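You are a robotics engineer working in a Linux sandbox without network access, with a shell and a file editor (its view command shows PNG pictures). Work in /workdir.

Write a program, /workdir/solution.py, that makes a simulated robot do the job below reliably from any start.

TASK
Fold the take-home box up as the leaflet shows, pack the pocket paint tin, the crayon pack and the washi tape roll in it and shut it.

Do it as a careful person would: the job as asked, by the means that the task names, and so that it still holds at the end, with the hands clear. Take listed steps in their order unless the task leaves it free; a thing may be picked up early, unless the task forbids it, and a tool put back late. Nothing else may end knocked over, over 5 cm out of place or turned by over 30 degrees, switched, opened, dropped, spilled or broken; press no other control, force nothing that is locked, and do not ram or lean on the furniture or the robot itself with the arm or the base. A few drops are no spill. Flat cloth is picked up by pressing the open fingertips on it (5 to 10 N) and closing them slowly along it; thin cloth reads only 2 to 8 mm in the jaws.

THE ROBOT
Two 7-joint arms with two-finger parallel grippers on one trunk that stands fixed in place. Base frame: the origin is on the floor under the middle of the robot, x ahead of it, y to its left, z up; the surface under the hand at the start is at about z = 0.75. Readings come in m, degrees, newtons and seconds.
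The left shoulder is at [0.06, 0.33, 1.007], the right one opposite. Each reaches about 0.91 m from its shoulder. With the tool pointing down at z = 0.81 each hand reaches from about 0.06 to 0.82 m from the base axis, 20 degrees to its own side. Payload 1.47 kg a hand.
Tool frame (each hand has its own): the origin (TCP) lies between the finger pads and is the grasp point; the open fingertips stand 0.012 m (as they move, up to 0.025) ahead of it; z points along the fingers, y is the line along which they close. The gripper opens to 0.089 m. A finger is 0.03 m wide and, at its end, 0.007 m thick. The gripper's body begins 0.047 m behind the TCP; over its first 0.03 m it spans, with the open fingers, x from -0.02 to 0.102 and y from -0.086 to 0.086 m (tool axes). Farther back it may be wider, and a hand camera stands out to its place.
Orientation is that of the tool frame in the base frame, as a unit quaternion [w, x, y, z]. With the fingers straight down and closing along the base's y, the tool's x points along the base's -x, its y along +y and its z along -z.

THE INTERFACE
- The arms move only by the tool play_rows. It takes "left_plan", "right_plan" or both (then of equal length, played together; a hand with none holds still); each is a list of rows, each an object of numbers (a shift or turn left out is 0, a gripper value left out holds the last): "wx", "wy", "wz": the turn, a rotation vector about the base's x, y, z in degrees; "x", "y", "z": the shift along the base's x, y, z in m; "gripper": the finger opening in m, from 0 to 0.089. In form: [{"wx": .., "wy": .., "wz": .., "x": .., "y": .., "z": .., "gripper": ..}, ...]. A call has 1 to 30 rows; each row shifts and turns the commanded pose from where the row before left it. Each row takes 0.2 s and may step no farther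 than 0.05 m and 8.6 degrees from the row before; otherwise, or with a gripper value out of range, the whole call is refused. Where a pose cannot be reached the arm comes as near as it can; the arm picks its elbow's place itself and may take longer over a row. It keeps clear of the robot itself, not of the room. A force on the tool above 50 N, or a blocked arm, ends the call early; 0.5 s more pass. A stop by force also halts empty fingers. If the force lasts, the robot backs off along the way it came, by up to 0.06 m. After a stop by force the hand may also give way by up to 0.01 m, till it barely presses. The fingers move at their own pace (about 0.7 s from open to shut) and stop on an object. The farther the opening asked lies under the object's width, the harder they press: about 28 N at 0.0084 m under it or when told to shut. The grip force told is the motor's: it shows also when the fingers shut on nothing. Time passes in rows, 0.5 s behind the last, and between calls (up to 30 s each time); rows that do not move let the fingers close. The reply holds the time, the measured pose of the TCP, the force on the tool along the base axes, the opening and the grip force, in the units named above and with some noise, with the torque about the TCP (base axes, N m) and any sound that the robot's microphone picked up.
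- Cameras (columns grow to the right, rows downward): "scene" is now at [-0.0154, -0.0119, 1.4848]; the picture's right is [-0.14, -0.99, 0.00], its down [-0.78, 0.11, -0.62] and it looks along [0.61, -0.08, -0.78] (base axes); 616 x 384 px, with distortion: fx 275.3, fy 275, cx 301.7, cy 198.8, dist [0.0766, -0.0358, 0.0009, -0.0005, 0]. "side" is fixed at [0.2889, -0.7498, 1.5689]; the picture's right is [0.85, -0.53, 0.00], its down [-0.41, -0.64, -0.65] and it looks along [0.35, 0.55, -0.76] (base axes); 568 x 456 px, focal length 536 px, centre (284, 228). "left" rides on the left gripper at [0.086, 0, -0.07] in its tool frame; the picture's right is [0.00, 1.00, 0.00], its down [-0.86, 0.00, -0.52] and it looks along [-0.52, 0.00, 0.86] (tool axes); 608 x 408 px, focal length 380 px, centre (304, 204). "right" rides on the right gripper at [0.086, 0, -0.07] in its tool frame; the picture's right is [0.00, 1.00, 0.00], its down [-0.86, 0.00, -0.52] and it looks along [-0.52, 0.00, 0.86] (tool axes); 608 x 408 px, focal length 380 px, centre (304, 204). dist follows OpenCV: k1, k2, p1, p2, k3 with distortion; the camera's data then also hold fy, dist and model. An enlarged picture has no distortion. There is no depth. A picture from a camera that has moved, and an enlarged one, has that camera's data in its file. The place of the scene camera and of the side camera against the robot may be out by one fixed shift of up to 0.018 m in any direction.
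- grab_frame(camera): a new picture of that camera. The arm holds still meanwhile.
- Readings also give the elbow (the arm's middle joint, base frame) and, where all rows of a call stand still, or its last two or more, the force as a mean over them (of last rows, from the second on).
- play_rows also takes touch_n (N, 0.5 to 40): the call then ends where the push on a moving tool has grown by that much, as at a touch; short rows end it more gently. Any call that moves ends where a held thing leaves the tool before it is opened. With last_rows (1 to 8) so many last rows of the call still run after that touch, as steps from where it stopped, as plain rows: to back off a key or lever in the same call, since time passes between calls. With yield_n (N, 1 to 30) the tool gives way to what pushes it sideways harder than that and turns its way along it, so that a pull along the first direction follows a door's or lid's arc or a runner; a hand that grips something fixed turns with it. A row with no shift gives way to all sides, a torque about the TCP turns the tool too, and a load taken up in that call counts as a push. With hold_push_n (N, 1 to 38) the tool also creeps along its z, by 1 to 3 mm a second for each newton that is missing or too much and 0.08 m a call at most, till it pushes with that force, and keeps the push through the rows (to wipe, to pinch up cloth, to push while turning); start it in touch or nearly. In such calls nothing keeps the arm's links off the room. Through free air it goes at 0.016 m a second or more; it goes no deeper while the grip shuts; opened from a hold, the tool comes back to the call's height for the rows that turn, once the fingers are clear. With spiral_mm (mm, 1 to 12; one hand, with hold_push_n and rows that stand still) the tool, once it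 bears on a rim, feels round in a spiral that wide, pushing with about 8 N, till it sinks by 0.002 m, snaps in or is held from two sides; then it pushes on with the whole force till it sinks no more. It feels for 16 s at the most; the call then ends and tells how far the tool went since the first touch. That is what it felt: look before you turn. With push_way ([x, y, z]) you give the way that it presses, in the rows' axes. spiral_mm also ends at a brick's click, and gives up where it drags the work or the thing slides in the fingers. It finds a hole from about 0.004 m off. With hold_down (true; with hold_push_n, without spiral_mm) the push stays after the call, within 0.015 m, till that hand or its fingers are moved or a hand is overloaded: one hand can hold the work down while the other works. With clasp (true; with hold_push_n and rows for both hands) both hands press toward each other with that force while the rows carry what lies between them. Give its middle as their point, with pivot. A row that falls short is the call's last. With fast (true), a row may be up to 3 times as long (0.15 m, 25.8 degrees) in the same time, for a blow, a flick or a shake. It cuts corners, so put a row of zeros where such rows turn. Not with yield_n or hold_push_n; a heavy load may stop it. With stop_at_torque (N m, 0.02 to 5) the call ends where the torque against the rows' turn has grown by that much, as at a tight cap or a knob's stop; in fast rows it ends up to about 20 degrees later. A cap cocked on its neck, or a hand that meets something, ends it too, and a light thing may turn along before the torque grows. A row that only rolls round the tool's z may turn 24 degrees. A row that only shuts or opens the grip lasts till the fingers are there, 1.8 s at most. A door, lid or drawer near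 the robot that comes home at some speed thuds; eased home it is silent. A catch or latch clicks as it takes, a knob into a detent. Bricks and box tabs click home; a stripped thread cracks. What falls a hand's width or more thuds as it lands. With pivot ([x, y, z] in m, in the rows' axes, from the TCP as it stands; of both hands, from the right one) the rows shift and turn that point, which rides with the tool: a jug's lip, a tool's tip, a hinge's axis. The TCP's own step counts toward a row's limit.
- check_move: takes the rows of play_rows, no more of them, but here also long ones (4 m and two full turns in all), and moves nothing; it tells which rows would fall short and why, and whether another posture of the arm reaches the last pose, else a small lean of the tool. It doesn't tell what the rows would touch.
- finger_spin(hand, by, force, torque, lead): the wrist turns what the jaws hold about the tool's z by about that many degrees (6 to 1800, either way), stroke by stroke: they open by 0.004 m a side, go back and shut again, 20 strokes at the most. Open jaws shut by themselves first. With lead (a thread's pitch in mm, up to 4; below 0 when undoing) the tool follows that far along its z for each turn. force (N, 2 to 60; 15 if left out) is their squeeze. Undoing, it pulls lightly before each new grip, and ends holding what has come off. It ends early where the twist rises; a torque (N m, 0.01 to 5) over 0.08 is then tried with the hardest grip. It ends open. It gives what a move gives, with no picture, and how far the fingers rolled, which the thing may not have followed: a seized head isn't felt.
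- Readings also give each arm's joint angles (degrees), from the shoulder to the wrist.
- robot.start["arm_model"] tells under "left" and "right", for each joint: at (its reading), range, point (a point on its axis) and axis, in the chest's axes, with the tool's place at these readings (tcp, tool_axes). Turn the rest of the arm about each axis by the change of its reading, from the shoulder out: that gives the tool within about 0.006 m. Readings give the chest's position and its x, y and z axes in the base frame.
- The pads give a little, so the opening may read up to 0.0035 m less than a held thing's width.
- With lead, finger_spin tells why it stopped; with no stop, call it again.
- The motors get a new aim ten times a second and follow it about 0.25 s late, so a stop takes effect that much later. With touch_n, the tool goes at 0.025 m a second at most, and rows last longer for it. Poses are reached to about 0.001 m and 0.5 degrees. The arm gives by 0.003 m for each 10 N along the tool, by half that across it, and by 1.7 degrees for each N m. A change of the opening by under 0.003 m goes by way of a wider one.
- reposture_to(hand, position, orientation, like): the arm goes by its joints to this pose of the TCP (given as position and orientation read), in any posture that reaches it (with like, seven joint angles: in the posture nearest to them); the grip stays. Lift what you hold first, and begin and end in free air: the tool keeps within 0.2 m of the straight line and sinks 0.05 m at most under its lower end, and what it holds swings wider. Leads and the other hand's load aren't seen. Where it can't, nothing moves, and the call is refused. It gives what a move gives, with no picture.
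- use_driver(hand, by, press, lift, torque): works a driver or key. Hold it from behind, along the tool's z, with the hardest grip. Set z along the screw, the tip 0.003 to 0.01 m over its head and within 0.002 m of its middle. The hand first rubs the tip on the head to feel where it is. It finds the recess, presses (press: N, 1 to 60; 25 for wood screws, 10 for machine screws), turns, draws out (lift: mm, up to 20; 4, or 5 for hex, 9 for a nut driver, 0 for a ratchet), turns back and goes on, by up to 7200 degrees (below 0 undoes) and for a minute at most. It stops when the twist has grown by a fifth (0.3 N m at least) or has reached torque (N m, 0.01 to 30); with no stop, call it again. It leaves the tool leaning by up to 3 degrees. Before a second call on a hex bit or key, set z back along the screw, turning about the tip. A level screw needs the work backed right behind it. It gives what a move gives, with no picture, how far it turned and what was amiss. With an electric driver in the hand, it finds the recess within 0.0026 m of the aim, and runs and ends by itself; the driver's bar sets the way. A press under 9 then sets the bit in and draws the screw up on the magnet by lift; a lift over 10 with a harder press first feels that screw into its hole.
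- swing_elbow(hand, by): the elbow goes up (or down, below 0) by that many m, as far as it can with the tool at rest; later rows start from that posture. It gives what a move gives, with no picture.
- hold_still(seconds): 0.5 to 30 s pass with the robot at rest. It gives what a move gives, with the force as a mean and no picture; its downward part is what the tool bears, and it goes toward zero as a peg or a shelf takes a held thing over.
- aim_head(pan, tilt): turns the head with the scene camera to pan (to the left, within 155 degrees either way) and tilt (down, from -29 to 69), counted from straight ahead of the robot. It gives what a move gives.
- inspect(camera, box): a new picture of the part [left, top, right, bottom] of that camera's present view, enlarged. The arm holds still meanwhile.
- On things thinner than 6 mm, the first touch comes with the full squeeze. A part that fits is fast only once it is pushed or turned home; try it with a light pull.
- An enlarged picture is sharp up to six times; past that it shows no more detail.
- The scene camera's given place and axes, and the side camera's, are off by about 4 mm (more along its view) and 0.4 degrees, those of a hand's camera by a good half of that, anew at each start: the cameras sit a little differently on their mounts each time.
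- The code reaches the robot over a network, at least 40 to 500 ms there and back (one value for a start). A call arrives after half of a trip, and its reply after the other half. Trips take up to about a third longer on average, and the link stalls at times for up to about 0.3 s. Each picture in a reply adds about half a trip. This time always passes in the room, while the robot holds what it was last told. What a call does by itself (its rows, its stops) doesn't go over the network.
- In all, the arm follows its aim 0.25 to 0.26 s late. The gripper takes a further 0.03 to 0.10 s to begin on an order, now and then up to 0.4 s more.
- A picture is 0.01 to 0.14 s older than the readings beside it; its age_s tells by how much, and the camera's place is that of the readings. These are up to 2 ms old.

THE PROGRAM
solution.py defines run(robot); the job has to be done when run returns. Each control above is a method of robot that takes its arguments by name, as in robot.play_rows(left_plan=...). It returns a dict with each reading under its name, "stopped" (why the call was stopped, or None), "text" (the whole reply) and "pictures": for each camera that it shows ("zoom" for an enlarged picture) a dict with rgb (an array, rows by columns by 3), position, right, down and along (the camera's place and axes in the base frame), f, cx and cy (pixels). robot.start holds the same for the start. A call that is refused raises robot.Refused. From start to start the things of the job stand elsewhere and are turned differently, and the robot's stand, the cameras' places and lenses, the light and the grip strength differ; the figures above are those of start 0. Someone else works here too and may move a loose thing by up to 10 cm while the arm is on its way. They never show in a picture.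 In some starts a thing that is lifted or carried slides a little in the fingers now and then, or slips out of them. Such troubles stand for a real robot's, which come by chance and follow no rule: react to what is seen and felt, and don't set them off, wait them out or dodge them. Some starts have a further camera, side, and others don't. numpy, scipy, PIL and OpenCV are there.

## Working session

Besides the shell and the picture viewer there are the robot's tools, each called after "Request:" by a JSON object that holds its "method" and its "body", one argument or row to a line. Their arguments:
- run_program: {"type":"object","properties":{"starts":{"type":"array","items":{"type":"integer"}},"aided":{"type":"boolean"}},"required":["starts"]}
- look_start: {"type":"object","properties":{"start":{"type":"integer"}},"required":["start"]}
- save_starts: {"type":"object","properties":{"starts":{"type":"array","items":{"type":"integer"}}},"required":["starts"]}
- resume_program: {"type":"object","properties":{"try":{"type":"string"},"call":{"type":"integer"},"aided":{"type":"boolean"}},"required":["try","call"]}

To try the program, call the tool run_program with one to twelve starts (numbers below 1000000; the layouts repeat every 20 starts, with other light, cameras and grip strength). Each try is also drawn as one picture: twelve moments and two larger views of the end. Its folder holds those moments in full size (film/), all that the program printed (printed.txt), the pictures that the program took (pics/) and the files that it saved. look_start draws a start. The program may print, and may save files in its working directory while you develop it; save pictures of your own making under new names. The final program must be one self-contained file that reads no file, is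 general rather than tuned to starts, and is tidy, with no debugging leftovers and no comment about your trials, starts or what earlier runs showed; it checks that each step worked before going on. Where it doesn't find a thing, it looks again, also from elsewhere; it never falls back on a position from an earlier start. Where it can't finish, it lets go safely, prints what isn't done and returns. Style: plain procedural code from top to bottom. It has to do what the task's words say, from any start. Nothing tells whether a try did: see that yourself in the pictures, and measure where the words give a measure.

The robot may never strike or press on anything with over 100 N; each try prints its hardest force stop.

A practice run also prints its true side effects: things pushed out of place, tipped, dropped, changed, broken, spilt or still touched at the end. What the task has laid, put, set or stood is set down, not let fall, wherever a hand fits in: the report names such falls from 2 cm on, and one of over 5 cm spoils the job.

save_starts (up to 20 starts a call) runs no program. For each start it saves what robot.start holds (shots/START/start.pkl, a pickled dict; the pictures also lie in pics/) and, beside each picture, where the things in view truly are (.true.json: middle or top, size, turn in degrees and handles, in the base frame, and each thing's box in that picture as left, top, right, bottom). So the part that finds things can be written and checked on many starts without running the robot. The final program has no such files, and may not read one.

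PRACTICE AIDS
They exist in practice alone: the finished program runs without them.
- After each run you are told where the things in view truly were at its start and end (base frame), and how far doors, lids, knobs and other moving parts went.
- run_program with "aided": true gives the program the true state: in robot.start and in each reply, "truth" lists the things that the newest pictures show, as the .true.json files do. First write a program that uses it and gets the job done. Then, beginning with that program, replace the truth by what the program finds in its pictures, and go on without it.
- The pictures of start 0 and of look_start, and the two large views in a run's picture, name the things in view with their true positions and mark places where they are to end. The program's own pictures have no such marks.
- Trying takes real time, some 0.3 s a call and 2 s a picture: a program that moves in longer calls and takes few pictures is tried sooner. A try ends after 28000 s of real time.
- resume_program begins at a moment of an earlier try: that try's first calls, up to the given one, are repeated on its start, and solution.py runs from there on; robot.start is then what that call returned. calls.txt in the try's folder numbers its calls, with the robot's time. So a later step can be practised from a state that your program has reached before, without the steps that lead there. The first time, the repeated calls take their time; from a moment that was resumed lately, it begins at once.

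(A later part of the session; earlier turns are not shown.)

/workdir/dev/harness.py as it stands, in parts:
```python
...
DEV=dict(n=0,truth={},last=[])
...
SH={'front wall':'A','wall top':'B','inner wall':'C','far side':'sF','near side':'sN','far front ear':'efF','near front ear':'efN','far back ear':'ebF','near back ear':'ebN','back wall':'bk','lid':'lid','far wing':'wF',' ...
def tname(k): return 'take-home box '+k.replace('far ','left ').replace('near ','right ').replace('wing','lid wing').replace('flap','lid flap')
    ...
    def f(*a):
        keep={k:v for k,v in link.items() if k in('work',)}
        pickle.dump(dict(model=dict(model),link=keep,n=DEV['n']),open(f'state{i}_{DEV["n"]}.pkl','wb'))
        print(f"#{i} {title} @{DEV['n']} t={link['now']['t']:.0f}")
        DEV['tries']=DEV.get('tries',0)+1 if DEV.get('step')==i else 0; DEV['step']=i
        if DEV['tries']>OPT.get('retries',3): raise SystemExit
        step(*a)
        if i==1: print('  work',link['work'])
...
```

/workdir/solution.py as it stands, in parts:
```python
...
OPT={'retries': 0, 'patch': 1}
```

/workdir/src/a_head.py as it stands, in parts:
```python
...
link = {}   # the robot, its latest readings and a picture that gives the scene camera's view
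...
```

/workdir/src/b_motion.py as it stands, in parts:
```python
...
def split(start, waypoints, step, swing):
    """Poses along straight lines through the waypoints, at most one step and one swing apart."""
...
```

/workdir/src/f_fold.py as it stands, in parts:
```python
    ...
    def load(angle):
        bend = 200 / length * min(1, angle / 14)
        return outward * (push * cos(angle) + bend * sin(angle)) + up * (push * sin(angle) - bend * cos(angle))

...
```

```bash
cd /workdir; cat src/d_survey.py src/e_items.py; cat dev/build.py; ls dev; cat dev/harness.py 2>/dev/null; cat dev/tr
```

```text
# ---------------------------------------------------------------- finding things and making room

def find_blank():
    """Find the flat blank, and learn the cameras' mounting errors from views of it all round."""
    for hand in aim:
        stow(hand)
    for pan, tilt in ((-8, 55), (-25, 50), (10, 50)):
        call('aim_head', pan=pan, tilt=tilt)
        link['scene'] = photo('scene')
        link['table'] = find_table(link['scene'])
        search_box(link['scene'], range(-60, 61, 3))
        if fit_model([link['scene']], {'x': 30, 'y': 30, 'yaw': 5}, (4, 4, 3)) > 100:
            break
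    else:
        raise RuntimeError('the blank was not found')
    shots = []
    for yaw in (-90, -180, -270):
        rotation = rz(yaw - model['yaw']) @ DOWN
        move('right', [tips(rotation[:, 0] * (30 if yaw == -180 else 80) + [0, 0, 240], rotation, 89)], step=45)
        settle('right')
        shots.append(photo('right'))
    stow('right')
    scene = close_up(np.vstack(corners(model)))
    fit_model(shots, {'x': 30, 'y': 30, 'yaw': 2}, (50, 30, 16, 10))
    fit_model([scene], {('scene', i): 15 for i in range(3)}, (30, 16, 8))
    spreads = {'x': 10, 'y': 10, 'yaw': 1}
    spreads.update({('right', i): 2.0 if i < 3 else 0.25 for i in range(6)})
    spreads.update({('scene', i): 15.0 if i < 3 else 0.4 for i in range(6)})
    if fit_model([scene, *shots], spreads, (10, 6, 4, 3)) < 300:
        raise RuntimeError('the cameras do not agree on the blank')
    link['scene'] = photo('scene')
    link['table'] = find_table(link['scene'])


def locate(name):
    """Look for an item: from the head, beside the box and then all over the table, and then from the left hand."""
    x, y = model['x'], model['y']
    for middle, half in (((x, y + 270), 200), ((x + 150, y + 330), 130), ((x - 60, y + 330), 130), ((x, y), 200),
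                         ((x + 150, y + 150), 130), ((x, y + 500), 200), ((x, y - 300), 250)):
        place = find_item(close_up([(middle[0] + dx, middle[1] + dy, TABLE)
                                    for dx in (-half, half) for dy in (-half, half)]), name)
        if place is not None:
            return place
    for spot in ((400, 200), (550, 200), (480, 0)):
        move('left', [(np.array([*spot, TABLE + 290]), rz(20) @ DOWN, 89)])
        settle('left')
        place = find_item(photo('left'), name)
        if place is not None:
            return place
    raise RuntimeError(f'the {name} was not found')


def item_outline(name, place, height=0.0):
    length, width = ITEMS[name][:2]
    outline = np.array([(x * length / 2, y * width / 2, 0) for x, y in ((1, 1), (1, -1), (-1, -1), (-1, 1))])
    return outline @ rz(place[2]).T + [place[0], place[1], TABLE + height]


def item_radius(name):
    length, width = ITEMS[name][:2]
    return np.hypot(length, width) / 2 if length > width else length / 2


def placed(points, poses):
    """Points in box coordinates as they would lie in the base frame for each pose (x, y, yaw) of the box."""
    points, poses = np.array(points, float), np.array(poses, float)[:, None]
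    c, s = cos(poses[..., 2]), sin(poses[..., 2])
    return np.stack([poses[..., 0] + c * points[:, 0] - s * points[:, 1],
                     poses[..., 1] + s * points[:, 0] + c * points[:, 1]], -1)


def box_pose():
    return np.array([model['x'], model['y'], model['yaw']])


def obstacle_distance(places):
    """For each cell, how far it is from anything on the table that is neither the box nor an item."""
    shot = photo('scene')
    known = shadow(shot, corners(model) + [item_outline(name, place, height)
                                           for name, place in places.items() for height in (0, 19)])
    other = (from_above(shot, shot['kind']) > -0.5) & (link['table'] > 0) & (distance_from(known) > 9)
    return distance_from(cv2.morphologyEx(other.astype(np.uint8), cv2.MORPH_OPEN, np.ones((7, 7))))


def choose_work_pose(clearance, places):
    """The pose of the box that both arms reach best, on the table, clear of the leaflet and near where it lies."""
    poses = np.array([(x, y, yaw) for x in range(300, 621, 10) for y in range(-200, 101, 10)
                      for yaw in range(-15, 11, 5)] + [box_pose()], float)
    cost = (np.linalg.norm(poses[:, :2] - box_pose()[:2], axis=1) / 40) ** 2 + ((poses[:, 2] + 7) / 3) ** 2
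    wrists = {'right': [(160, 35), (140, -110), (0, -640), (-200, -470), (225, -470)],
              'left': [(140, 110), (0, 225), (0, 53), (32, -27)]}
    for hand, points in wrists.items():
        reach = np.linalg.norm(placed(points, poses) - SHOULDER[hand][:2], axis=-1)
        cost += ((np.maximum(reach - 630, 0) / 5) ** 2 + (np.maximum(290 - reach, 0) / 10) ** 2).sum(1)
    far_edge = [(135, y) for y in range(-140, 141, 35)] + [(122, -200), (122, -290), (0, 220), (0, -380)]
    cost += (np.maximum(80 - at_cells(clearance, placed(far_edge, poses)).min(1), 0) / 3) ** 2
    inside = distance_from(1 - link['table']) - distance_from(link['table'])
    support = at_cells(inside, placed(PANELS['base'][3] + [(0, 200), (0, -330)], poses))
    cost += (np.maximum(35 - support.min(1), 0) / 1.5) ** 2
    for name, place in places.items():
        offset = place[:2] - poses[:, :2]
        across = offset[:, 0] * cos(poses[:, 2]) + offset[:, 1] * sin(poses[:, 2])
        along = offset[:, 1] * cos(poses[:, 2]) - offset[:, 0] * sin(poses[:, 2])
        cost += 10 * ((along < 260 + item_radius(name)) & (np.abs(across) < 160 + item_radius(name)))
    return poses[np.argmin(cost)]


def make_room():
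    """Choose where to fold the box, and move the items that lie in the way there or too far out."""
    places = {name: locate(name) for name in ITEMS}
    clearance = obstacle_distance(places)
    link['work'] = choose_work_pose(clearance, places)
    track = np.linspace(box_pose(), link['work'], 30)
    blank = both_halves([(138, -350), (138, 148), (85, 205)])
    room = both_halves([(150, -440), (160, 160), (95, 225), (45, 260)])
    from_work = distance_from(cells([*placed(blank, track), *placed(room, track[-1:])]))
    reach = np.linalg.norm(GRID - SHOULDER['left'][:2], axis=-1)
    inside = distance_from(1 - link['table'])
    for name in sorted(ITEMS, key=lambda name: -at_cells(from_work, places[name][None])[0]):
        if (from_work[cells([item_outline(name, places[name])]) > 0].min() > 3
                and at_cells(reach.astype(np.float32), places[name][None])[0] < 690):
            continue
        radius = item_radius(name)
        slack = np.minimum.reduce([from_work - radius, inside - radius, clearance - radius - 50, 660 - reach,
                                   reach - 250, *(np.linalg.norm(GRID - place[:2], axis=-1) - radius - 15
                                                  - item_radius(other) for other, place in places.items()
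                                                  if other != name)])
        score = np.minimum(slack, 12) - np.linalg.norm(GRID - places[name][:2], axis=-1) / 100
        if slack.max() < -15:
            raise RuntimeError(f'there is no room to put the {name} aside')
        spot = GRID[np.unravel_index(np.argmax(score), score.shape)]
        places[name] = transfer(name, places, np.array([*spot, places[name][2]]), 0)
    stow('left')


# ---------------------------------------------------------------- handling the items

def grasp_pose(name, place, others):
    """The yaw, lean and roll of the left hand that reach an item, as upright and clear of others as can be."""
    length, width = ITEMS[name][:2]
    best = (np.inf, None)
    for yaw in 30 + (place[2] + np.arange(0, 360, 180 if length > width else 20) - 30) % 360:
        fingers = place[:2] + np.outer([-1, 1], rz(yaw)[:2, 1]) * (width / 2 + 15)
        crowd = sum(max(0, item_radius(other) + 20 - np.linalg.norm(fingers - spot[:2], axis=1).min())
                    for other, spot in others.items() if other != name)
        for lean in (0, 10, -10, 20, -20, 30):
            for roll in (0, 10, -10, 18, -18):
                wrist = [*place[:2], TABLE + 60] - 271 * (rz(yaw) @ ry(lean) @ rx(roll) @ DOWN)[:, 2]
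                cost = (abs(lean) + 3 * abs(roll) + crowd + abs(yaw - 140) / 30
                        + 5 * max(0, np.linalg.norm(wrist - SHOULDER['left']) - 680))
                if yaw < 290 and cost < best[0]:
                    best = (cost, (yaw, lean, roll))
    return best[1]


def over(point, height, yaw, lean, roll, gap):
    """The waypoint that has the left fingertips at the right level for an item whose underside is at this height."""
    rotation = rz(yaw) @ ry(lean) @ rx(roll) @ DOWN
    level = TABLE + height + 5 + 13 * abs(sin(lean)) + gap / 2 * abs(sin(roll))
    return np.array([*point[:2], level]) - rotation[:, 2] * finger_length(gap), rotation, gap


def pick(name, place, others):
    """Find the item again from just above it and take it. Tells where it lay and how the hand holds it."""
    width = ITEMS[name][1]
    for _ in range(4):
        grasp = grasp_pose(name, place, others)
        move('left', [over(place, 100, *grasp, 80)], step=45)
        settle('left')
        seen = find_item(photo('left'), name)
        if seen is None:
            stow('left')
            place = locate(name)
            continue
        moved, place = np.linalg.norm(seen[:2] - place[:2]), seen
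        if moved < 15:
            break
    else:
        raise RuntimeError(f'the {name} does not lie still under the hand')
    if width < ITEMS[name][0]:
        grasp = (grasp[0] + (place[2] - grasp[0] + 90) % 180 - 90, *grasp[1:])
    floor = 3 if np.abs(to_box([*place[:2], TABLE])).max() < 80 else 0
    gap = width + (10 if floor else 24)
    move('left', [over(place, 70, *grasp, gap), over(place, 26 + floor, *grasp, gap)], step=25)
    if move('left', [over(place, floor, *grasp, gap)], step=5, touch_n=5) == 'touched':
        raise RuntimeError(f'the fingers met something over the {name}')
    grip('left', width - 10)
    if not width - 6 < opening('left') < width + 4:
        grip('left', gap)
        raise RuntimeError(f'the {name} is not in the fingers')
    return place, grasp


def transfer(name, places, goal, floor):
    """Carry an item to a goal (x, y, yaw) on the table (floor 0) or in the box (floor 3). Tells where it ends."""
    width, place = ITEMS[name][1], places[name]
    for _ in range(4):
        try:
            place, (yaw, lean, roll) = pick(name, place, places)
            end_yaw = yaw if not floor else min(goal[2] + np.array([0, 180]), key=lambda a: abs(a - yaw))

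            def carried(point, height, at_yaw, at_roll=0):
                return (*over(point, height, at_yaw, lean, at_roll, width)[:2], None)

            top = 67 if floor else 32
            way = goal[:2] - place[:2]
            rim = goal[:2] - way * min(1, 200 / max(np.linalg.norm(way), 1))
            if move('left', [carried(place, 32, yaw, roll), carried(rim, top, yaw), carried(goal, top, end_yaw),
                             carried(goal, floor + 24, end_yaw)], step=20) == 'lost':
                raise RuntimeError(f'the {name} slipped out')
            move('left', [carried(goal, floor - 4, end_yaw)], step=2.5, touch_n=3)
            grip('left', width + 7)
            move('left', [shifted('left', -aim['left'][1][:, 2] * 25), over(goal, 110, end_yaw, lean, 0, width + 7)], 25)
            grip('left', 80)
            place = find_item(photo('left'), name)
            if place is not None and np.linalg.norm(place[:2] - goal[:2]) < (12 if floor else 20):
                return place
            raise RuntimeError(f'the {name} is not where it was to go')
        except RuntimeError as trouble:
            print(f'Trying again: {trouble}.')
            stow('left')
            place = locate(name)
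    raise RuntimeError(f'the {name} could not be moved')


def pack():
    """Set the three items down side by side in the box, clear of where the wings and the flap will go."""
    for hand in aim:
        stow(hand)
    places = {name: locate(name) for name in ITEMS}
    look()
    for name, (_, _, _, spot) in ITEMS.items():
        goal = np.array([*from_box((*spot, 0))[:2], model['yaw'] + 90])
        if np.linalg.norm(places[name][:2] - goal[:2]) > 12:
            places[name] = transfer(name, places, goal, 3)
    stow('left')


import sys,glob,base64,pickle
# usage: build.py final | dev [first=..] [last=..] [retries=..] [from=TRY]
src=''.join(open(f).read() for f in sorted(glob.glob('src/*.py')))
if sys.argv[1]=='dev':
    o=dict(a.split('=') for a in sys.argv[2:]); opt={k:int(v) for k,v in o.items() if k in('first','last','retries','patch')}
    if 'from' in o:
        fs=glob.glob(f"runs/{o['from']}/**/state{opt['first']}_*.pkl",recursive=True); fs.sort(key=lambda f:int(f[:-4].split('_')[-1])); f=fs[int(o.get('k',0))]
        opt['state']=base64.b64encode(open(f,'rb').read()).decode(); print('resume',o['from'],'call',f[:-4].split('_')[-1])
        opt['arm']=base64.b64encode(pickle.dumps(pickle.load(open('shots/%d/start.pkl'%(int(o['from'].split('start')[1])%20),'rb'))['arm_model'])).decode()
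    src+=open('dev/harness.py').read()+f'OPT={opt!r}\n'
    if 'extra' in o: src+=open(o['extra']).read()
open('solution.py','w').write(src); compile(src,'s','exec')
build.py
col.py
e1.py
e2.py
e3.py
e4.py
e5.py
e6.py
e7.py
e8.py
fitc.py
harness.py
ik.py
lib0.py
lib1.py
mont.py
o1.py
o2.py
o3.py
o4.py
o5.py
o6.py
o7.py
o8.py
o9.py
off.py
rect.py
rl.py
s1.py
s2.py
s3.py
s4.py
s5.py
s6.py
s7.py
t.py
top.py
tr


# ======== dev harness
import pickle,base64,traceback
np.set_printoptions(precision=1,suppress=True,linewidth=200)
DEV=dict(n=0,truth={},last=[])
_call,_look,_run=call,look,run
SH={'front wall':'A','wall top':'B','inner wall':'C','far side':'sF','near side':'sN','far front ear':'efF','near front ear':'efN','far back ear':'ebF','near back ear':'ebN','back wall':'bk','lid':'lid','far wing':'wF','near wing':'wN','flap':'fl'}
def tname(k): return 'take-home box '+k.replace('far ','left ').replace('near ','right ').replace('wing','lid wing').replace('flap','lid flap')
def call(control,**a):
    DEV['n']+=1
    r=_call(control,**a)
    if 'left_position' in r:
        fr=[f for f in traceback.extract_stack()[:-1] if f.name not in('f','run','<module>','call','move')][-2:]
        hs=[h for h in aim if h+'_plan' in a or a.get('hand')==h]
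        if control not in('grab_frame','inspect'):
            o=[h for h in aim if h not in hs and np.linalg.norm(force(h))>3]
            DEV.setdefault('tr',open('trace.txt','w')) if 'tr' not in DEV else 0
            DEV['tr'].write(f"{DEV['n']} t{r['t']:.0f} {fr[0].name[:10]}.{fr[1].name[:10]}:{fr[1].lineno} "+' '.join(f"{h[0].upper()}{tips_now(h)} F{force(h).round()} g{opening(h):.1f}/{r[h+'_gripper_force']:.0f}" for h in hs+o)+(' STOP '+r['stopped'][:60] if r.get('stopped') else '')+' '.join(re.findall('heard.*',r['text']))+'\n'); DEV['tr'].flush()
    if r.get('truth'): DEV['last']={t['name']:t for t in r['truth']}
    if r.get('stopped') and 'as much as was asked' not in r['stopped'] and 'held thing' not in r['stopped']: print('  STOP',DEV['n'],r['stopped'][:110]); open('stops.txt','a').write(f"{DEV['n']} {a}\n{r['text']}\n")
    for l in r['text'].split('\n'):
        if 'out of reach' in l or 'leant' in l or 'thud' in l: print('  >>',DEV['n'],l[:160])
    return r
DEV['prev']={}
_fit_box=fit_box
def fit_box(shot,guesses):
    T=DEV['last']
    pickle.dump(dict(shot={k:v for k,v in shot.items() if k in('rgb','position','right','down','along','f','fy','cx','cy','dist','camera')},model=dict(model),guesses=list(guesses),step=DEV.get('step'),truth={k:T[tname(k)]['now'] for k in SH if T and tname(k) in T}),open(f"look{DEV['n']:04d}.pkl",'wb'))
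    return _fit_box(shot,guesses)
def look(*a,**k):
    try: _look(*a,**k)
    finally:
        T=DEV['last']; out=f"  L{DEV['n']} ({model['x']:.0f},{model['y']:.0f},{model['yaw']:.1f})"
        if T and 'take-home box' in T:
            fr=panel_frames(model); A=[];B=[]
            for k in ['base',*SH]:
                t=T.get(tname(k) if k!='base' else 'take-home box')
                if t and (k=='base' or k in('far side','near side','back wall','front wall','lid')):
                    st={**model,**{q:T[tname(q)]['now'] for q in SH if tname(q) in T}}; R,s_=panel_frames(st)[k]
                    o=np.array(PANELS[k][3]); A.append(to_box(R@[*(o.max(0)+o.min(0))/2,0]+s_)[:2]); B.append(to_box(np.array(t['centre'])*1000)[:2])
            A=np.array(A);B=np.array(B); a=A-A.mean(0); b=B-B.mean(0)
            y=np.degrees(np.arctan2((a[:,0]*b[:,1]-a[:,1]*b[:,0]).sum(),(a*b).sum()+1e-9)); e=B.mean(0)-rz(y)[:2,:2]@A.mean(0)
            out+=f" e({-e[0]:.1f},{-e[1]:.1f},{-y:.1f})"
        for k,v in SH.items():
            t=T.get(tname(k)) if T else None; cur=(model[k],t['now'] if t else None); old=DEV['prev'].get(k,(0,0))
            if abs(cur[0]-old[0])>2 or (t and abs(cur[1]-(old[1] or 0))>2):
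                out+=f" {v}={cur[0]:.0f}"+(f"/{cur[1]:.0f}" if t else ''); DEV['prev'][k]=cur
            if t and abs(cur[0]-cur[1])>7:
                out+=f" !{v}={cur[0]:.0f}/{cur[1]:.0f}"
                if OPT.get('patch'): model[k]=cur[1]
        print(out)
def wrap(i,title,step):
    def f(*a):
        keep={k:v for k,v in link.items() if k in('work',)}
        pickle.dump(dict(model=dict(model),link=keep,n=DEV['n']),open(f'state{i}_{DEV["n"]}.pkl','wb'))
        print(f"#{i} {title} @{DEV['n']} t={link['now']['t']:.0f}")
        DEV['tries']=DEV.get('tries',0)+1 if DEV.get('step')==i else 0; DEV['step']=i
        if DEV['tries']>OPT.get('retries',3): raise SystemExit
        step(*a)
        if i==1: print('  work',link['work'])
    return f
def run(robot):
    global STEPS
    STEPS=[(t,wrap(i,t,s),a) for i,(t,s,a) in enumerate(STEPS)][OPT.get('first',0):OPT.get('last',99)+1]
    if 'state' in OPT:
        st=pickle.loads(base64.b64decode(OPT['state'])); DEV['n']=st['n']
        def restore():
            if 'left_position' not in link['now']: call('hold_still',seconds=0.5)
            model.update(st['model']); link.update(st['link']); link['scene']=photo('scene'); link['table']=find_table(link['scene'])
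        STEPS.insert(0,('restore',restore,()))
        if 'left_position' not in robot.start:
            r=robot.hold_still(seconds=0.5); DEV['n']+=1; robot.start={**robot.start,**r}
        if 'arm_model' not in robot.start: robot.start['arm_model']=pickle.loads(base64.b64decode(OPT['arm']))
    try: _run(robot)
    except SystemExit: print('dev stop')
#!/bin/bash
awk -v a=$2 -v b=$3 '$1>=a&&$1<=b' /workdir/runs/$1/trace.txt | grep -v "stow\.\|rise\." | cut -d' ' -f1,3- | sed 's/_run_code\.//; s/\. / /g; s/\.\]/]/g; s/  */ /g; s/\[ /[/g; s/STOP stopped in//'
```

```bash
cd /workdir; ls runs | tail -20; grep -n "#7\|#8" runs/057_start7/printed.txt runs/057_start17/printed.txt; cat runs/057_start7/printed.txt; dev/tr 057_start7 170 215; echo; cat runs/057_start17/printed.txt
```

```text
052_start21
052_start26
052_start31
053_start17
053_start3
053_start7
054_start17
054_start7
055_start12
055_start17
055_start3
055_start7
056_start12
056_start17
056_start3
056_start7
057_start12
057_start16
057_start17
057_start7
runs/057_start7/printed.txt:26:#7 fold and lock the front wall @163 t=280
runs/057_start7/printed.txt:35:#8 raise the back wall @206 t=360
runs/057_start17/printed.txt:26:#7 fold and lock the front wall @145 t=297
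runs/057_start17/printed.txt:35:#8 raise the back wall @188 t=385
#0 find the blank @0 t=0
#1 make room @25 t=40
  work [ 440. -120.   -5.]
#2 fold the near side @45 t=64
  L46 (469,-136,-16.3) e(-0.2,-1.0,-0.3)
  L52 (469,-137,-16.5) e(-0.3,-1.2,-0.1)
  L59 (469,-137,-16.4) e(-0.4,-1.5,-0.3) sN=18/18
  L69 (471,-136,-15.2) e(-0.5,-1.3,-0.3) sN=80/82 efN=-33/-33 ebN=-32/-33
#3 slide the box within reach @69 t=112
  L75 (468,-133,-14.9) e(-0.9,-1.3,0.0)
  L86 (438,-119,-5.3) e(-0.4,-0.6,-0.1)
#4 fold the far side @86 t=138
  L87 (438,-119,-5.3) e(-0.5,-0.7,-0.1)
  L93 (440,-122,-5.5) e(-0.8,-1.1,-0.1)
  L102 (440,-122,-5.6) e(-0.7,-1.3,-0.2) sF=19/20
  L113 (440,-122,-5.7) e(-1.1,-1.1,-0.1) sF=85/84 efF=-34/-35 ebF=-35/-35
#5 fold the back ears @113 t=190
  L116 (440,-121,-5.7) e(-1.0,-1.1,-0.1)
  L124 (440,-122,-5.2) e(-0.7,-1.2,-0.2) ebN=92/90
  L131 (439,-123,-6.5) e(-0.8,-1.0,-0.1) ebF=89/88
#6 fold the front ears @135 t=226
  L141 (438,-123,-6.4) e(-0.6,-0.8,-0.2)
  L146 (439,-123,-6.4) e(-1.0,-1.1,-0.1)
  L153 (440,-122,-6.9) e(-0.7,-1.0,-0.1) efN=76/78
  L159 (439,-120,-5.5) e(-0.9,-1.1,-0.2) efF=79/80
#7 fold and lock the front wall @163 t=280
  L167 (439,-120,-5.5) e(-0.9,-1.1,-0.2)
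  L175 (439,-121,-5.4) e(-1.1,-1.6,-0.1) A=3/1 B=7/13 C=6/4
  L180 (439,-124,-6.3) e(-1.4,-1.2,-0.1) A=18/15 B=28/49 !B=28/49 C=28/7 !C=28/7
  L184 (441,-125,-7.0) e(-1.3,-1.2,0.0) A=44/43 B=32/55 !B=32/55 C=31/6 !C=31/6 sF=82/81 sN=78/79
foot pinch 49.0 [3.1 0.4 7.4]
seat [] [-0.1 75.4 57.2]
seat [] [-0.  73.7 56.9]
  L206 (441,-123,-7.1) e(-0.8,-1.0,-0.2) A=90/50 !A=90/50 B=92/55 !B=92/55 C=87/26 !C=87/26 sF=86/85 sN=81/83 efF=87/83 efN=85/81
#8 raise the back wall @206 t=360
  L212 (439,-123,-7.0) e(-0.6,-0.6,-0.3) A=49 B=56 C=26 efF=84 efN=83
  L217 (440,-126,-7.1) e(-0.7,-0.9,-0.3) A=43/43 B=56/78 !B=56/78 C=26/32 efF=88/80 !efF=88/80 efN=83/80
  L225 (441,-125,-7.2) e(-0.9,-1.3,-0.2) B=78/79 efF=80/80 lid=8
  L238 (441,-127,-6.8) e(-0.9,-1.2,-0.2) sN=83/84 efN=84/82 bk=27/26 lid=8/10
#9 fold the near wing @238 t=425
  L239 (441,-127,-6.8) e(-1.1,-1.1,-0.2)
  L248 (441,-127,-6.9) e(-1.2,-1.1,-0.2) wN=63/65
wing pinch 11.700000000000001 1.7
  L262 (443,-127,-6.0) e(-0.8,-0.8,-0.3) lid=11/13 wN=49
Could not fold the near wing: the near wing does not stand square.
#9 fold the near wing @268 t=482
dev stop
170 fold_front.prise:832 L[1.6 213.5 0.8] F[-2 12 6] g0.0/15 R[-2.2 -43.8 3.2] F[-1 -2 24] g0.2/17
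171 fold_front.prise:832 L[1.6 213.4 0.8] F[-1 12 4] g0.0/15 R[-2.2 -43.9 3.2] F[-0 -3 25] g0.2/16
172 fold_front.prise:837 L[-2 156.5 79.8] F[1 -0 0] g0.0/17 R[-2.1 -44.2 3.2] F[-1 -3 26] g0.2/16
173 fold_front.prise:838 L[1.4 224.3 71.2] F[1 0 -0] g0.0/18 R[-2.1 -44.2 3.2] F[-1 -2 25] g0.2/16
174 fold_front:949 L[0.4 214.1 49.7] F[-0 1 -1] g0.0/17 R[-2 -44.1 3.2] F[-1 -2 24] g0.2/16
176 fold_front:951 L[0.8 204.6 9.2] F[0 1 0] g0.0/18 R[-2.2 -43.3 3.3] F[1 -4 25] g0.2/16
177 fold_front:952 L[1.2 120.5 86.4] F[-2 2 1] g0.0/17 R[-1.1 -46.3 3.2] F[-1 -9 23] g0.2/17
178 fold_front:954 L[0.1 110.9 52.3] F[0 1 2] g0.0/17 R[-1.1 -46.1 3.2] F[-2 -8 24] g0.2/16
179 fold_front:955 L[-0.9 174.3 60.9] F[1 -0 -0] g0.0/17 R[-1 -45.8 3.2] F[-2 -7 24] g0.2/16
181 fold_front:957 L[2.8 142.3 6.9] F[-4 18 6] g0.0/16 R[-1.1 -43.6 3.2] F[0 -9 22] g0.2/16
182 fold_front:958 L[2.4 94.1 46.8] F[-0 2 8] g0.0/17 R[-1 -43.7 3.2] F[0 -9 22] g0.2/16
183 fold_front:960 L[-1.1 150.2 44.6] F[-1 -1 -1] g0.0/17 R[-1 -43.5 3.2] F[1 -8 25] g0.2/16
185 fold_front:962 L[-2.4 153.1 53.7] F[-0 0 -0] g35.9/0 R[-1.7 -42.6 3.2] F[0 -6 26] g0.2/16
186 fold_front:963 L[-0.4 92.6 58.3] F[-0 1 0] g35.9/0 R[-1.7 -42.3 3.2] F[1 -8 25] g0.2/16
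187 fold_front:964 L[-0.4 66.8 49.6] F[-9 5 30] g46.1/18 R[-2 -42.3 3.3] F[2 -5 24] g0.2/16
188 fold_front:966 L[1.7 72.8 15.3] F[1 6 11] g50.3/7 R[-1.9 -42.1 3.3] F[0 -7 25] g0.2/16
189 fold_front:968 L[1.7 73.2 15.3] F[0 4 11] g50.3/7 R[-1.9 -42.1 3.3] F[0 -5 25] g0.2/17
190 fold_front:968 L[1.8 75.4 15.1] F[1 1 10] g49.9/6 R[-1.9 -42.1 3.3] F[-0 -6 24] g0.2/16
191 fold_front:968 L[1.9 79.5 14.4] F[3 -1 9] g49.9/5 R[-1.9 -42.1 3.3] F[1 -6 23] g0.2/16
192 fold_front:968 L[2 82.8 13.7] F[1 -0 10] g49.9/5 R[-1.9 -42 3.3] F[1 -6 24] g0.2/16
193 fold_front:969 L[1.8 81.5 11 ] F[3 0 7] g49.9/5 R[-2 -42 3.3] F[0 -5 25] g0.2/16
194 fold_front.grip:188 L[1.8 81.4 10.8] F[3 0 7] g49.0/4 R[-2 -42 3.3] F[1 -7 25] g0.2/16
195 fold_front:972 L[1 82.9 11.3] F[2 -1 5] g47.6/5 R[-2.1 -41.9 3.3] F[1 -6 24] g0.2/16
196 fold_front:973 L[0.2 78.5 55.4] F[0 1 12] g30.1/8 R[-2.3 -41.8 3.3] F[-1 -7 27] g0.2/17  row 2 (left hand): the held thing left the tool; 
197 fold_front:973 L[-1 79.3 64.2] F[-3 2 5] g7.6/21 R[-2.3 -41.7 3.3] F[1 -6 25] g0.2/17
198 fold_front:974 L[-0.5 77.9 65.3] F[-0 1 1] g0.1/17 R[-2.3 -41.7 3.3] F[-0 -6 25] g0.2/17  row 1 (left hand): the force on the tool changed 
199 fold_front.press:241 L[-0.1 75.4 57.2] F[-5 5 21] g0.1/15 R[-2.3 -41.7 3.3] F[1 -6 24] g0.2/16
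200 fold_front.press:241 L[-0 73.7 56.9] F[-9 5 29] g0.1/16 R[-2.3 -41.6 3.3] F[1 -6 24] g0.2/16
203 fold_front.stow:221 L[-177.9 536.1 266.8] F[0 0 -0] g0.1/16 R[-2.3 -41.3 3.3] F[1 -5 25] g0.2/16
205 fold_front.stow:227 L[-177.1 536.6 265.6] F[-0 -0 -1] g0.1/17 R[-2.4 -41.3 3.3] F[1 -5 25] g0.2/16
209 hold_for_l.stow:221 R[-62.9 -387.9 266.2] F[-1 0 0] g0.2/16
211 hold_for_l.stow:227 R[-62.4 -387.3 265.7] F[-0 -1 -0] g0.2/17
213 hold.approach:235 L[2.4 -19.6 18.4] F[0 -0 0] g58.3/0
214 hold_for_l.hold:266 L[1.7 -18.4 8.4] F[-1 0 2] g58.3/0  row 1 (left hand): the force on the tool changed 
215 hold.press:241 L[3.8 -21 7 ] F[-6 9 31] g61.6/10

#0 find the blank @0 t=0
#1 make room @25 t=45
  work [ 390. -150.   -5.]
#2 fold the near side @29 t=45
  L30 (426,-91,3.7) e(-0.6,0.1,-0.2)
  L36 (426,-92,3.6) e(-0.8,-0.2,-0.2)
  L44 (427,-93,3.6) e(-0.7,-0.4,-0.2) sN=19/19
  L54 (428,-92,4.8) e(-0.8,-0.3,-0.1) sN=82/84 efN=-34/-34 ebN=-34/-34
#3 slide the box within reach @54 t=104
  L60 (425,-90,5.2) e(-1.1,-0.2,-0.0)
  L71 (388,-150,-5.3) e(-0.7,-0.2,-0.3)
#4 fold the far side @71 t=134
  L72 (388,-150,-5.3) e(-0.6,-0.2,-0.3)
  L77 (389,-151,-5.4) e(-0.9,-0.6,-0.2)
  L86 (389,-151,-5.5) e(-0.9,-0.6,-0.3) sF=19/20
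  L97 (389,-151,-5.6) e(-1.0,-0.3,-0.2) sF=87/85 efF=-43/-34 !efF=-43/-34 ebF=-35/-34
#5 fold the back ears @97 t=189
  L100 (389,-151,-5.6) e(-1.0,-0.4,-0.3) efF=-34/-34
  L107 (389,-152,-5.5) e(-1.2,-0.7,-0.2) ebN=84/84
  L113 (388,-152,-6.1) e(-0.9,-0.6,-0.3) ebF=87/87
#6 fold the front ears @117 t=235
  L123 (388,-152,-6.1) e(-1.1,-0.2,-0.1)
  L128 (388,-152,-6.1) e(-1.1,-0.6,-0.3)
  L135 (389,-152,-6.5) e(-1.0,-0.6,-0.1) efN=78/79
  L141 (388,-150,-5.0) e(-0.7,-0.6,-0.2) efF=79/78
#7 fold and lock the front wall @145 t=297
  L148 (388,-149,-5.0) e(-1.1,-0.5,-0.2)
  L158 (388,-150,-4.9) e(-1.6,-0.7,-0.1) A=3/1 B=4/12 !B=4/12 C=4/0 sF=85/84
  L163 (389,-154,-5.4) e(-1.3,-1.0,-0.1) A=20/17 B=27/51 !B=27/51 C=26/4 !C=26/4
  L167 (390,-154,-5.7) e(-1.2,-0.8,-0.1) A=46/45 B=26/47 !B=26/47 !C=25/3 sF=81/80 sN=79/80
foot pinch 9.1 [-2.2  2.4  6.3]
seat [] [-1.9 81.9 55.8]
seat [] [-1.8 81.7 55.4]
  L188 (389,-152,-5.6) e(-1.2,-0.6,-0.2) A=90/90 B=92/91 C=87/88 sF=90/89 sN=88/89 efF=90/90 efN=90/90
#8 raise the back wall @188 t=385
  L194 (389,-152,-5.6) e(-1.1,-0.2,-0.1)
  L200 (389,-152,-5.6) e(-1.5,-0.3,-0.1)
  L206 (390,-152,-5.4) e(-1.2,-0.2,-0.2) lid=5
  L219 (390,-157,-5.6) e(-1.3,-0.8,-0.1) bk=26/26
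#9 fold the near wing @219 t=455
  L221 (390,-156,-5.7) e(-1.5,-0.6,-0.1)
  L230 (390,-157,-5.9) e(-1.5,-0.8,-0.3) wN=66/66
wing pinch 14.6 3.0
  L242 (391,-156,-5.2) e(-1.6,-0.9,0.0) bk=28/27 wN=86
#10 fold the far wing @242 t=507
  L244 (391,-156,-5.2) e(-1.4,-0.9,-0.0)
  L254 (391,-156,-5.6) e(-1.8,-0.9,-0.1) wF=66/64
wing pinch 14.0 3.6
  L266 (391,-156,-5.7) e(-1.9,-1.0,-0.1) wF=91
#11 fold the flap @266 t=557
  L267 (391,-156,-5.7) e(-1.8,-0.9,-0.1)
  L278 (391,-156,-5.7) e(-1.5,-0.5,-0.2) fl=58/57
#12 pack the items @278 t=579
  L288 (391,-156,-5.7) e(-1.3,-0.3,-0.3) lid=6/7 wF=90/90 wN=86/87
#13 shut the lid @328 t=674
  L329 (391,-156,-5.6) e(-0.8,-0.5,-0.2)
  L335 (391,-156,-5.7) e(-0.8,-0.5,-0.1) ebF=87/90 ebN=85/90 bk=90/90 lid=65/65
  L352 (391,-156,-5.8) e(-0.8,-1.3,-0.4) efF=86 efN=97 ebN=82/90 !ebN=82/90 bk=88/88 lid=92/93 fl=87
The box is folded, packed and shut.
```

```bash
cd /workdir; ls runs/035*; cat runs/035*/printed.txt | cut -c1-220 | head -80; grep -n "def " dev/s3.py dev/s4.py dev/s5.py | head -50
```

```text
calls.txt
comp.jsonl
film
film.png
pics
printed.txt
solution.py
55 [ -1. 157.  78.] F [-0.  2.  0.] g 0.0001  A=21 B=52 C=15 sF=84 sN=85 efF=80 efN=80 ebF=80 ebN=81 [0.438, -0.082, 0.751] -168.0 0
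released [  0. 223.  61.] F [-0. -0. -0.] g 0.0001  A=4 B=23 C=1 sF=84 sN=85 efF=80 efN=80 ebF=80 ebN=81 [0.438, -0.082, 0.751] -168.0 0
68 [ -1. 121.  86.] F [-0.  2.  2.] g 0.0001  A=49 B=47 C=11 sF=83 sN=83 efF=81 efN=82 ebF=80 ebN=81 [0.438, -0.082, 0.751] -168.0 0
c1 [ -0. 115.  69.] F [-1.  2.  3.] g 0.0001  A=41 B=71 C=13 sF=83 sN=83 efF=81 efN=80 ebF=80 ebN=81 [0.438, -0.082, 0.751] -168.0 0
c2 [ -0. 110.  51.] F [2. 2. 3.] g 0.0001  A=30 B=101 C=13 sF=83 sN=83 efF=81 efN=80 ebF=80 ebN=81 [0.438, -0.082, 0.751] -168.0 0
released [ -1. 174.  59.] F [-0. -0. -1.] g 0.0001  A=22 B=51 C=4 sF=83 sN=83 efF=81 efN=80 ebF=80 ebN=81 [0.438, -0.082, 0.751] -168.0 0
up [-1. 93. 44.] F [-3.  5.  4.] g 0.0001  A=92 B=50 C=4 sF=81 sN=81 efF=101 efN=101 ebF=80 ebN=81 [0.439, -0.085, 0.751] -169.0 0
released [ -1. 150.  46.] F [ 0.  0. -0.] g 0.0001  A=46 B=50 C=4 sF=81 sN=81 efF=80 efN=80 ebF=80 ebN=81 [0.439, -0.085, 0.751] -169.0 0
96 [-1. 92. 56.] F [1. 1. 2.] g 0.0359  A=72 B=67 C=5 sF=80 sN=80 efF=86 efN=85 ebF=80 ebN=81 [0.439, -0.084, 0.751] -169.0 0
A90 [-2. 74. 54.] F [-1.  0.  1.] g 0.0359  A=86 B=67 C=6 sF=81 sN=81 efF=100 efN=100 ebF=80 ebN=81 [0.439, -0.084, 0.751] -169.0 0
85 [-2. 71. 50.] F [-2.  0.  4.] g 0.041  A=91 B=72 C=9 sF=84 sN=84 efF=107 efN=107 ebF=80 ebN=81 [0.439, -0.084, 0.751] -169.0 0
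100 [-2. 70. 45.] F [-3.  2.  8.] g 0.0418  A=91 B=81 C=14 sF=89 sN=89 efF=106 efN=106 ebF=80 ebN=81 [0.439, -0.084, 0.751] -169.0 0
STOP left stopped in row 2 (left hand): the held thing left the tool; the commanded pose is now the measured one
130 [-1. 72. 35.] F [ 0. -1.  4.] g 0.0327  A=90 B=98 C=26 sF=91 sN=91 efF=91 efN=91 ebF=80 ebN=81 [0.439, -0.084, 0.751] -169.0 0
155 [-1. 75. 29.] F [-1. -3.  5.] g 0.022  A=90 B=98 C=54 sF=91 sN=91 efF=90 efN=90 ebF=80 ebN=81 [0.439, -0.084, 0.751] -169.0 0
168 [-0. 77. 29.] F [-2. -6.  5.] g 0.0186  A=89 B=98 C=61 sF=91 sN=91 efF=90 efN=90 ebF=80 ebN=81 [0.439, -0.084, 0.751] -169.0 0
180 [-0. 78. 29.] F [-1. -7.  9.] g 0.0186  A=89 B=97 C=63 sF=91 sN=91 efF=90 efN=90 ebF=80 ebN=81 [0.439, -0.083, 0.751] -169.0 0
opened [ 0. 79. 25.] F [ 0. -6.  4.] g 0.0238  A=89 B=97 C=62 sF=91 sN=91 efF=90 efN=90 ebF=80 ebN=81 [0.439, -0.083, 0.751] -169.0 0
dev/s3.py:1:def txt():
dev/s3.py:3:def sl(h,t):
dev/s3.py:6:def seat():
dev/s3.py:13:def hold2(h,x,y,N=26,lean=20,g=0.056):
dev/s3.py:17:def back():
dev/s3.py:20:    def E(r,z): return edgepose(R0,u,at,r,z)
dev/s3.py:21:    def P(a): r=L-5-3*a/30; return E(r*cd(a),r*sd(a)+0.3)
dev/s3.py:26:    def T(a,r,l): return tip(0,-86.6-r*cd(a),r*sd(a),rx(l)@DOWN)
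dev/s3.py:31:def wingpose(s,lam,S_,x,N,psi,tau,g,lead=0):
dev/s3.py:37:def wing(s,lam):
dev/s3.py:39:    def Fk(w,tau,g,S_=161,d=25,lam=lam): return wingpose(s,lam,S_,d*cd(w),d*sd(w),w,tau,g)
dev/s3.py:45:    def Pn(x,N,psi,g,lam,S_=160): return wingpose(s,lam,S_,x-g*500*sd(psi),N+g*500*cd(psi),psi,30,g,15)
dev/s4.py:1:def wingT(s):
dev/s4.py:5:    def E(x,z): return edgepose(DOWN,u,(0,-260),77+x,z)
dev/s4.py:11:def flapT():
dev/s4.py:15:    def T(x,z,l): return tip(0,-302.5-x,z,rx(l)@DOWN)
dev/s4.py:20:def LP(bk,lid,l,n=0):
dev/s4.py:23:def pullup():
dev/s4.py:25:    def P(a,lean,g): 
dev/s4.py:32:def Tp(y,z,e): return tip(0,y,z,rx(90-e)@DOWN)
dev/s4.py:33:def pushup():
dev/s4.py:39:def repost(h,p,R):
dev/s4.py:49:def wingpull():
dev/s4.py:51:    def P(a,g):
dev/s4.py:58:def pushup():
dev/s4.py:64:def hold3(x,y,N=24,lean=20):
dev/s4.py:68:def stopper():
dev/s4.py:71:def shut():
dev/s4.py:73:    def C(lam,bk=84,e=75,n=-3): bk=min(bk,lam); return Tp(*LP(bk,lam-bk,140,n),e)
dev/s4.py:74:    def K(lam,e=90):
dev/s4.py:86:def stopper():
dev/s4.py:89:def shut():
dev/s4.py:91:    def C(lam,bk=84,e=65,n=-3): bk=min(bk,lam); return Tp(*LP(bk,lam-bk,125,n),e)
dev/s4.py:92:    def K(lam,e=90):
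dev/s5.py:1:def J(y,z,e,g):
dev/s5.py:4:def back():
dev/s5.py:7:    def E(r,z): return edgepose(R0,u,at,r,z)
dev/s5.py:8:    def P(a): r=L-4.5-3*a/30; return E(r*cd(a),r*sd(a)+0.3)
dev/s5.py:14:    def A(lam,e,g,r=236,n=-2): return J(*LP(lam,0,r-52.8,n),e,g)
dev/s5.py:21:    def Fl(lam,phi,g=0.005,lead=5):
dev/s5.py:27:def wingpose(s,lam,S_,x,N,psi,tau,g,lead=0):
dev/s5.py:33:def wing(s,lam):
dev/s5.py:35:    def Fk(w,tau,g,S_=161,d=22,lam=lam): return wingpose(s,lam,S_,d*cd(w),d*sd(w),w,tau,g)
dev/s5.py:41:    def Pn(x,N,psi,g,lam,S_=160): return wingpose(s,lam,S_,x-g*500*sd(psi),N+g*500*cd(psi),psi,35,g,15)
dev/s5.py:49:def hold4(y=-20,N=34,g=0.058):
dev/s5.py:53:def lamnow():
```

```bash
cd /workdir; dev/tr 057_start17 155 188; grep -n "def front" -A60 runs/035*/solution.py | head -150; ls runs | head -80 | tr '\n' ' '
```

```text
155 fold_front.prise:837 L[-1.9 157 81.1] F[1 -0 0] g0.1/18 R[0.6 -42.9 3.4] F[-1 -3 24] g0.0/16
156 fold_front.prise:838 L[1 225 72.8] F[-0 -0 -0] g0.1/18 R[0.6 -42.9 3.4] F[-2 -3 23] g0.0/16
157 fold_front:949 L[-0.8 215.4 51 ] F[-0 -0 -0] g0.1/18 R[0.7 -42.8 3.4] F[-1 -4 24] g0.0/16
159 fold_front:951 L[0.3 204.8 8.7] F[0 0 0] g0.1/18 R[0.7 -41.9 3.4] F[-1 -2 24] g0.0/16
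160 fold_front:952 L[-0.5 121.6 87.2] F[-2 2 1] g0.1/18 R[1.9 -45.4 3.4] F[-0 -10 23] g0.0/16
161 fold_front:954 L[-1.9 110.8 53.3] F[1 1 2] g0.1/18 R[1.9 -45.1 3.4] F[0 -9 24] g0.0/16
162 fold_front:955 L[-0.4 175.2 61.5] F[0 0 -0] g0.1/18 R[2 -44.7 3.3] F[1 -9 25] g0.0/16
164 fold_front:957 L[-2.8 132.1 7.3] F[-0 1 -0] g0.1/17 R[0.6 -40.9 3.4] F[-0 -7 23] g0.0/16
165 fold_front:958 L[-1.7 96.2 43.8] F[-0 3 1] g0.1/18 R[0.6 -40.5 3.4] F[1 -7 22] g0.0/16
166 fold_front:960 L[-2.5 150.7 46.5] F[0 0 0] g0.1/18 R[0.5 -40.2 3.3] F[0 -6 25] g0.0/16
168 fold_front:962 L[-1.1 154.2 55.5] F[0 -0 0] g36.3/0 R[0.3 -40.3 3.3] F[-1 -8 27] g0.0/16
169 fold_front:963 L[-1.9 94.1 59.2] F[1 0 1] g36.3/0 R[0.3 -40.1 3.4] F[1 -5 21] g0.0/16
170 fold_front:964 L[-1.3 69.3 49 ] F[-7 8 29] g39.1/15 R[0.3 -40.1 3.3] F[1 -6 24] g0.0/16
171 fold_front:966 L[-0.4 71.6 8.7] F[0 -1 1] g36.4/1 R[0.3 -39.9 3.4] F[2 -5 22] g0.0/16
172 fold_front:968 L[-0.4 75.2 6.5] F[-2 2 1] g27.9/3 R[0.2 -39.9 3.4] F[-0 -7 26] g0.0/16
173 fold_front:968 L[-0.4 77.7 6.7] F[1 -1 -0] g23.9/8 R[0.2 -39.8 3.5] F[0 -6 23] g0.0/16
174 fold_front:968 L[-0.9 81.8 7.2] F[3 -3 0] g17.0/12 R[0.1 -38.9 3.2] F[0 -3 25] g0.0/16
175 fold_front:968 L[-1 85.9 7.4] F[2 -2 1] g9.1/12 R[0.1 -38.7 3.2] F[1 -3 24] g0.0/16
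176 fold_front:969 L[-1 85.9 7.3] F[-1 3 6] g9.1/13 R[0.1 -38.6 3.2] F[0 -4 24] g0.0/17
177 fold_front.grip:188 L[-1 85.9 7.3] F[-2 2 6] g9.1/12 R[0.1 -38.6 3.2] F[-0 -4 24] g0.0/16
178 fold_front:972 L[-0.3 84 6.5] F[-0 -0 0] g21.4/0 R[0.1 -38.6 3.2] F[1 -3 25] g0.0/16
179 fold_front:973 L[-1.9 83.5 66 ] F[-0 0 0] g0.0/18 R[0.1 -38.6 3.2] F[1 -4 25] g0.0/16
180 fold_front:974 L[-2.1 83.2 57.1] F[0 1 1] g0.0/17 R[0.1 -38.6 3.2] F[0 -4 24] g0.0/16  row 1 (left hand): the force on the tool changed heard: click, click
181 fold_front.press:241 L[-1.9 81.9 55.8] F[-4 8 21] g0.0/16 R[0.1 -38.6 3.2] F[1 -3 25] g0.0/15
182 fold_front.press:241 L[-1.8 81.7 55.4] F[-6 11 31] g0.0/17 R[0.1 -38.7 3.2] F[2 -4 23] g0.0/16
185 fold_front.stow:221 L[-120.3 573.2 266.8] F[-0 0 0] g0.0/18 R[0.1 -38.4 3.2] F[1 -3 24] g0.0/16
187 fold_front.stow:227 L[-117.7 575.1 265.7] F[0 0 1] g0.0/18 R[0 -38.2 3.1] F[1 -3 25] g0.0/16
208:def front():
209-    h='left'
210-    look(); boxframe()
211-    bias('right',24,(0,-3))
212-    R0=rz(90)@DOWN; u=np.array([0,1.]); at=(0,86.6); L=111.4
213-    def E(r,z): return edgepose(R0,u,at,r,z)
214-    def P(a): r=L-6-9*a/45; return E(r*cd(a),r*sd(a)+0.3)
215-    path(h,[E(L+9,90)+(0.0,),E(L+9,10)]); play(h,[row()]*2); path(h,[E(L+9,0.3),P(0)],step=0.004)
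216-    path(h,[P(a) for a in (2,4,6,10,15)],step=0.003)
217-    path(h,[P(a) for a in (20,25,30,35,40,45,50,55)],step=0.006); sh(h,'55')
218-    path(h,[E(L+9,60)],step=0.02)
219-    sh(h,'released')
220-    path(h,[Q(215,50,35),Q(205,8,35)])
221-    path(h,[Q(182,8,35)]+[arc(a,35,91) for a in (12,20,30)]+[arc(40,30,91),arc(50,20,91),arc(60,10,91),arc(68,0,91)],step=0.008); sh(h,'68')
222-def crease():
223-    h='left'
224-    path(h,[Q(115,68,0)],step=0.004); sh(h,'c1')
225-    path(h,[Q(110,51,0)],step=0.004); sh(h,'c2')
226-    path(h,[Q(135,65,10),Q(175,60,30)],step=0.01); sh(h,'released')
227-def raise_():
228-    h='left'
229-    path(h,[Q(165,25,35),Q(150,7,35),Q(132,7,35)],step=0.012)
230-    path(h,[arc(a,l,44) for a,l in ((15,35),(30,35),(45,35),(60,30),(75,20))]+[Q(93,42,15)],step=0.006); sh(h,'up')
231-    path(h,[Q(150,45,35)],step=0.012); sh(h,'released')
232-def roll():
233-    h='left'
234-    path(h,[Q(140,66,45,0.036)],step=0.02)
235-    path(h,[arc(a,l,69,0.036) for a,l in ((66,50),(76,50),(86,50),(96,46))],step=0.006); sh(h,'96')
236-    def V(yi,zi,zo,yo=88):
237-        return Q(yi,zi,np.degrees(np.arctan2(zi-zo,yo-yi)),np.hypot(zi-zo,yo-yi)/1000)
238-    path(h,[Q(60,67,42,0.036)],step=0.005); sh(h,'A90')
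239-    path(h,[V(54,60,39)],step=0.004); sh(h,'85')
240-    path(h,[V(52,50,33)],step=0.004); sh(h,'100')
241-    path(h,[V(57,37,28)],step=0.004); sh(h,'130')
242-    path(h,[V(62,32,27),V(66.5,29,26)],step=0.003); sh(h,'155')
243-    path(h,[V(72,26,25)],step=0.003); grip(h,0.016); sh(h,'168')
244-    path(h,[Q(80,24,0,0.006)],step=0.003); grip(h,0.006); sh(h,'180')
245-    path(h,[Q(72,24,0,0.022)],step=0.005); sh(h,'opened')
246-def run(robot):
247-    init(robot); note(robot.grab_frame(camera='scene')); boxframe()
248-    front(); crease(); raise_(); roll()
002_start0 003_start3 004_start5 005_start18 006_start18 007_start18 008_start18 009_start18 010_start18 011_start18 012_start18 013_start18 014_start18 015_start7 016_start7 017_start13 018_start7 019_start17 020_start17 021_start17 022_start17 023_start17 023_start7 024_start17 025_start17 026_start17 027_start17 028_start17 029_start17 030_start17 031_start17 032_start17 033_start17 034_start17 035_start17 036_start17 037_start17 038_start17 039_start17 040_start17 041_start17 042_start17 043_start17 044_start17 045_start17 046_start17 047_start17 048_start17 049_start17 050_start17 051_start17 052_start20 052_start21 052_start26 052_start31 053_start17 053_start3 053_start7 054_start17 054_start7 055_start12 055_start17 055_start3 055_start7 056_start12 056_start17 056_start3 056_start7 057_start12 057_start16 057_start17 057_start7 
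```

```bash
cd /workdir; python - <<'E'
import re
h=open('dev/harness.py').read()
h=h.replace("""+' '.join(re.findall('heard.*',r['text']))+'\\n')""","""+' '.join(re.findall('heard.*',r['text']))+extra(r,hs)+'\\n')""")
h=h.replace("def call(control,**a):","""DEV['tp']={}
def extra(r,hs):
    out=''
    for h in hs:
        J=r[h+'_joint angles']
        out+=''.join(f' J{i+1}={J[i]:.0f}' for i in (0,2,4,6) if abs(J[i])>168)+(f' J6={J[5]:.0f}' if abs(J[5])<12 or abs(J[5])>115 else '')
    T={t['name']:t for t in r.get('truth') or []}
    for k,v in SH.items():
        t=T.get(tname(k))
        if t and abs(t['now']-DEV['tp'].get(k,0))>1.5: out+=f" {v}={t['now']:.0f}"; DEV['tp'][k]=t['now']
    return out
def call(control,**a):""")
h=h.replace("st=pickle.loads(base64.b64decode(OPT['state'])); DEV['n']=st['n']","st=min(pickle.loads(base64.b64decode(OPT['state'])),key=lambda s:abs(s['t']-robot.start.get('t',s['t']))); DEV['n']=st['n']; OPT['arm']=st['arm']")
h=h.replace("robot.start['arm_model']=pickle.loads(base64.b64decode(OPT['arm']))","robot.start['arm_model']=OPT['arm']")
h=h.replace("pickle.dump(dict(model=dict(model),link=keep,n=DEV['n'])","pickle.dump(dict(model=dict(model),link=keep,n=DEV['n'],t=link['now']['t'])")
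open('dev/harness.py','w').write(h)
b=open('dev/build.py').read()
i=b.index("    if 'from' in o:"); j=b.index("    src+=open('dev/harness.py')")
b=b[:i]+"""    if 'from' in o:
        sts=[]
        for tr in o['from'].split(','):
            fs=glob.glob(f"runs/{tr}/**/state{opt['first']}_*.pkl",recursive=True); fs.sort(key=lambda f:int(f[:-4].split('_')[-1])); f=fs[int(o.get('k',0))]
            st=pickle.load(open(f,'rb')); print('resume',tr,'call',st['n'])
            if 't' not in st:
                import re; st['t']=float(re.search(r'@%d t=(\\d+)'%st['n'],open(f'runs/{tr}/printed.txt').read()).group(1))
            st['arm']=pickle.load(open('shots/%d/start.pkl'%(int(tr.split('start')[1])%20),'rb'))['arm_model']; sts.append(st)
        opt['state']=base64.b64encode(pickle.dumps(sts)).decode()
"""+b[j:]
open('dev/build.py','w').write(b)
E
sed -n 160,166p runs/057_start7/calls.txt | cut -c1-200; python -c "import mujoco" ; nproc
```

```text
160 273.8 s play_rows
161 277.7 s play_rows
162 279.6 s play_rows
163 280.4 s reposture_to
164 281.9 s play_rows
165 283.4 s play_rows
166 285.0 s play_rows
2
```

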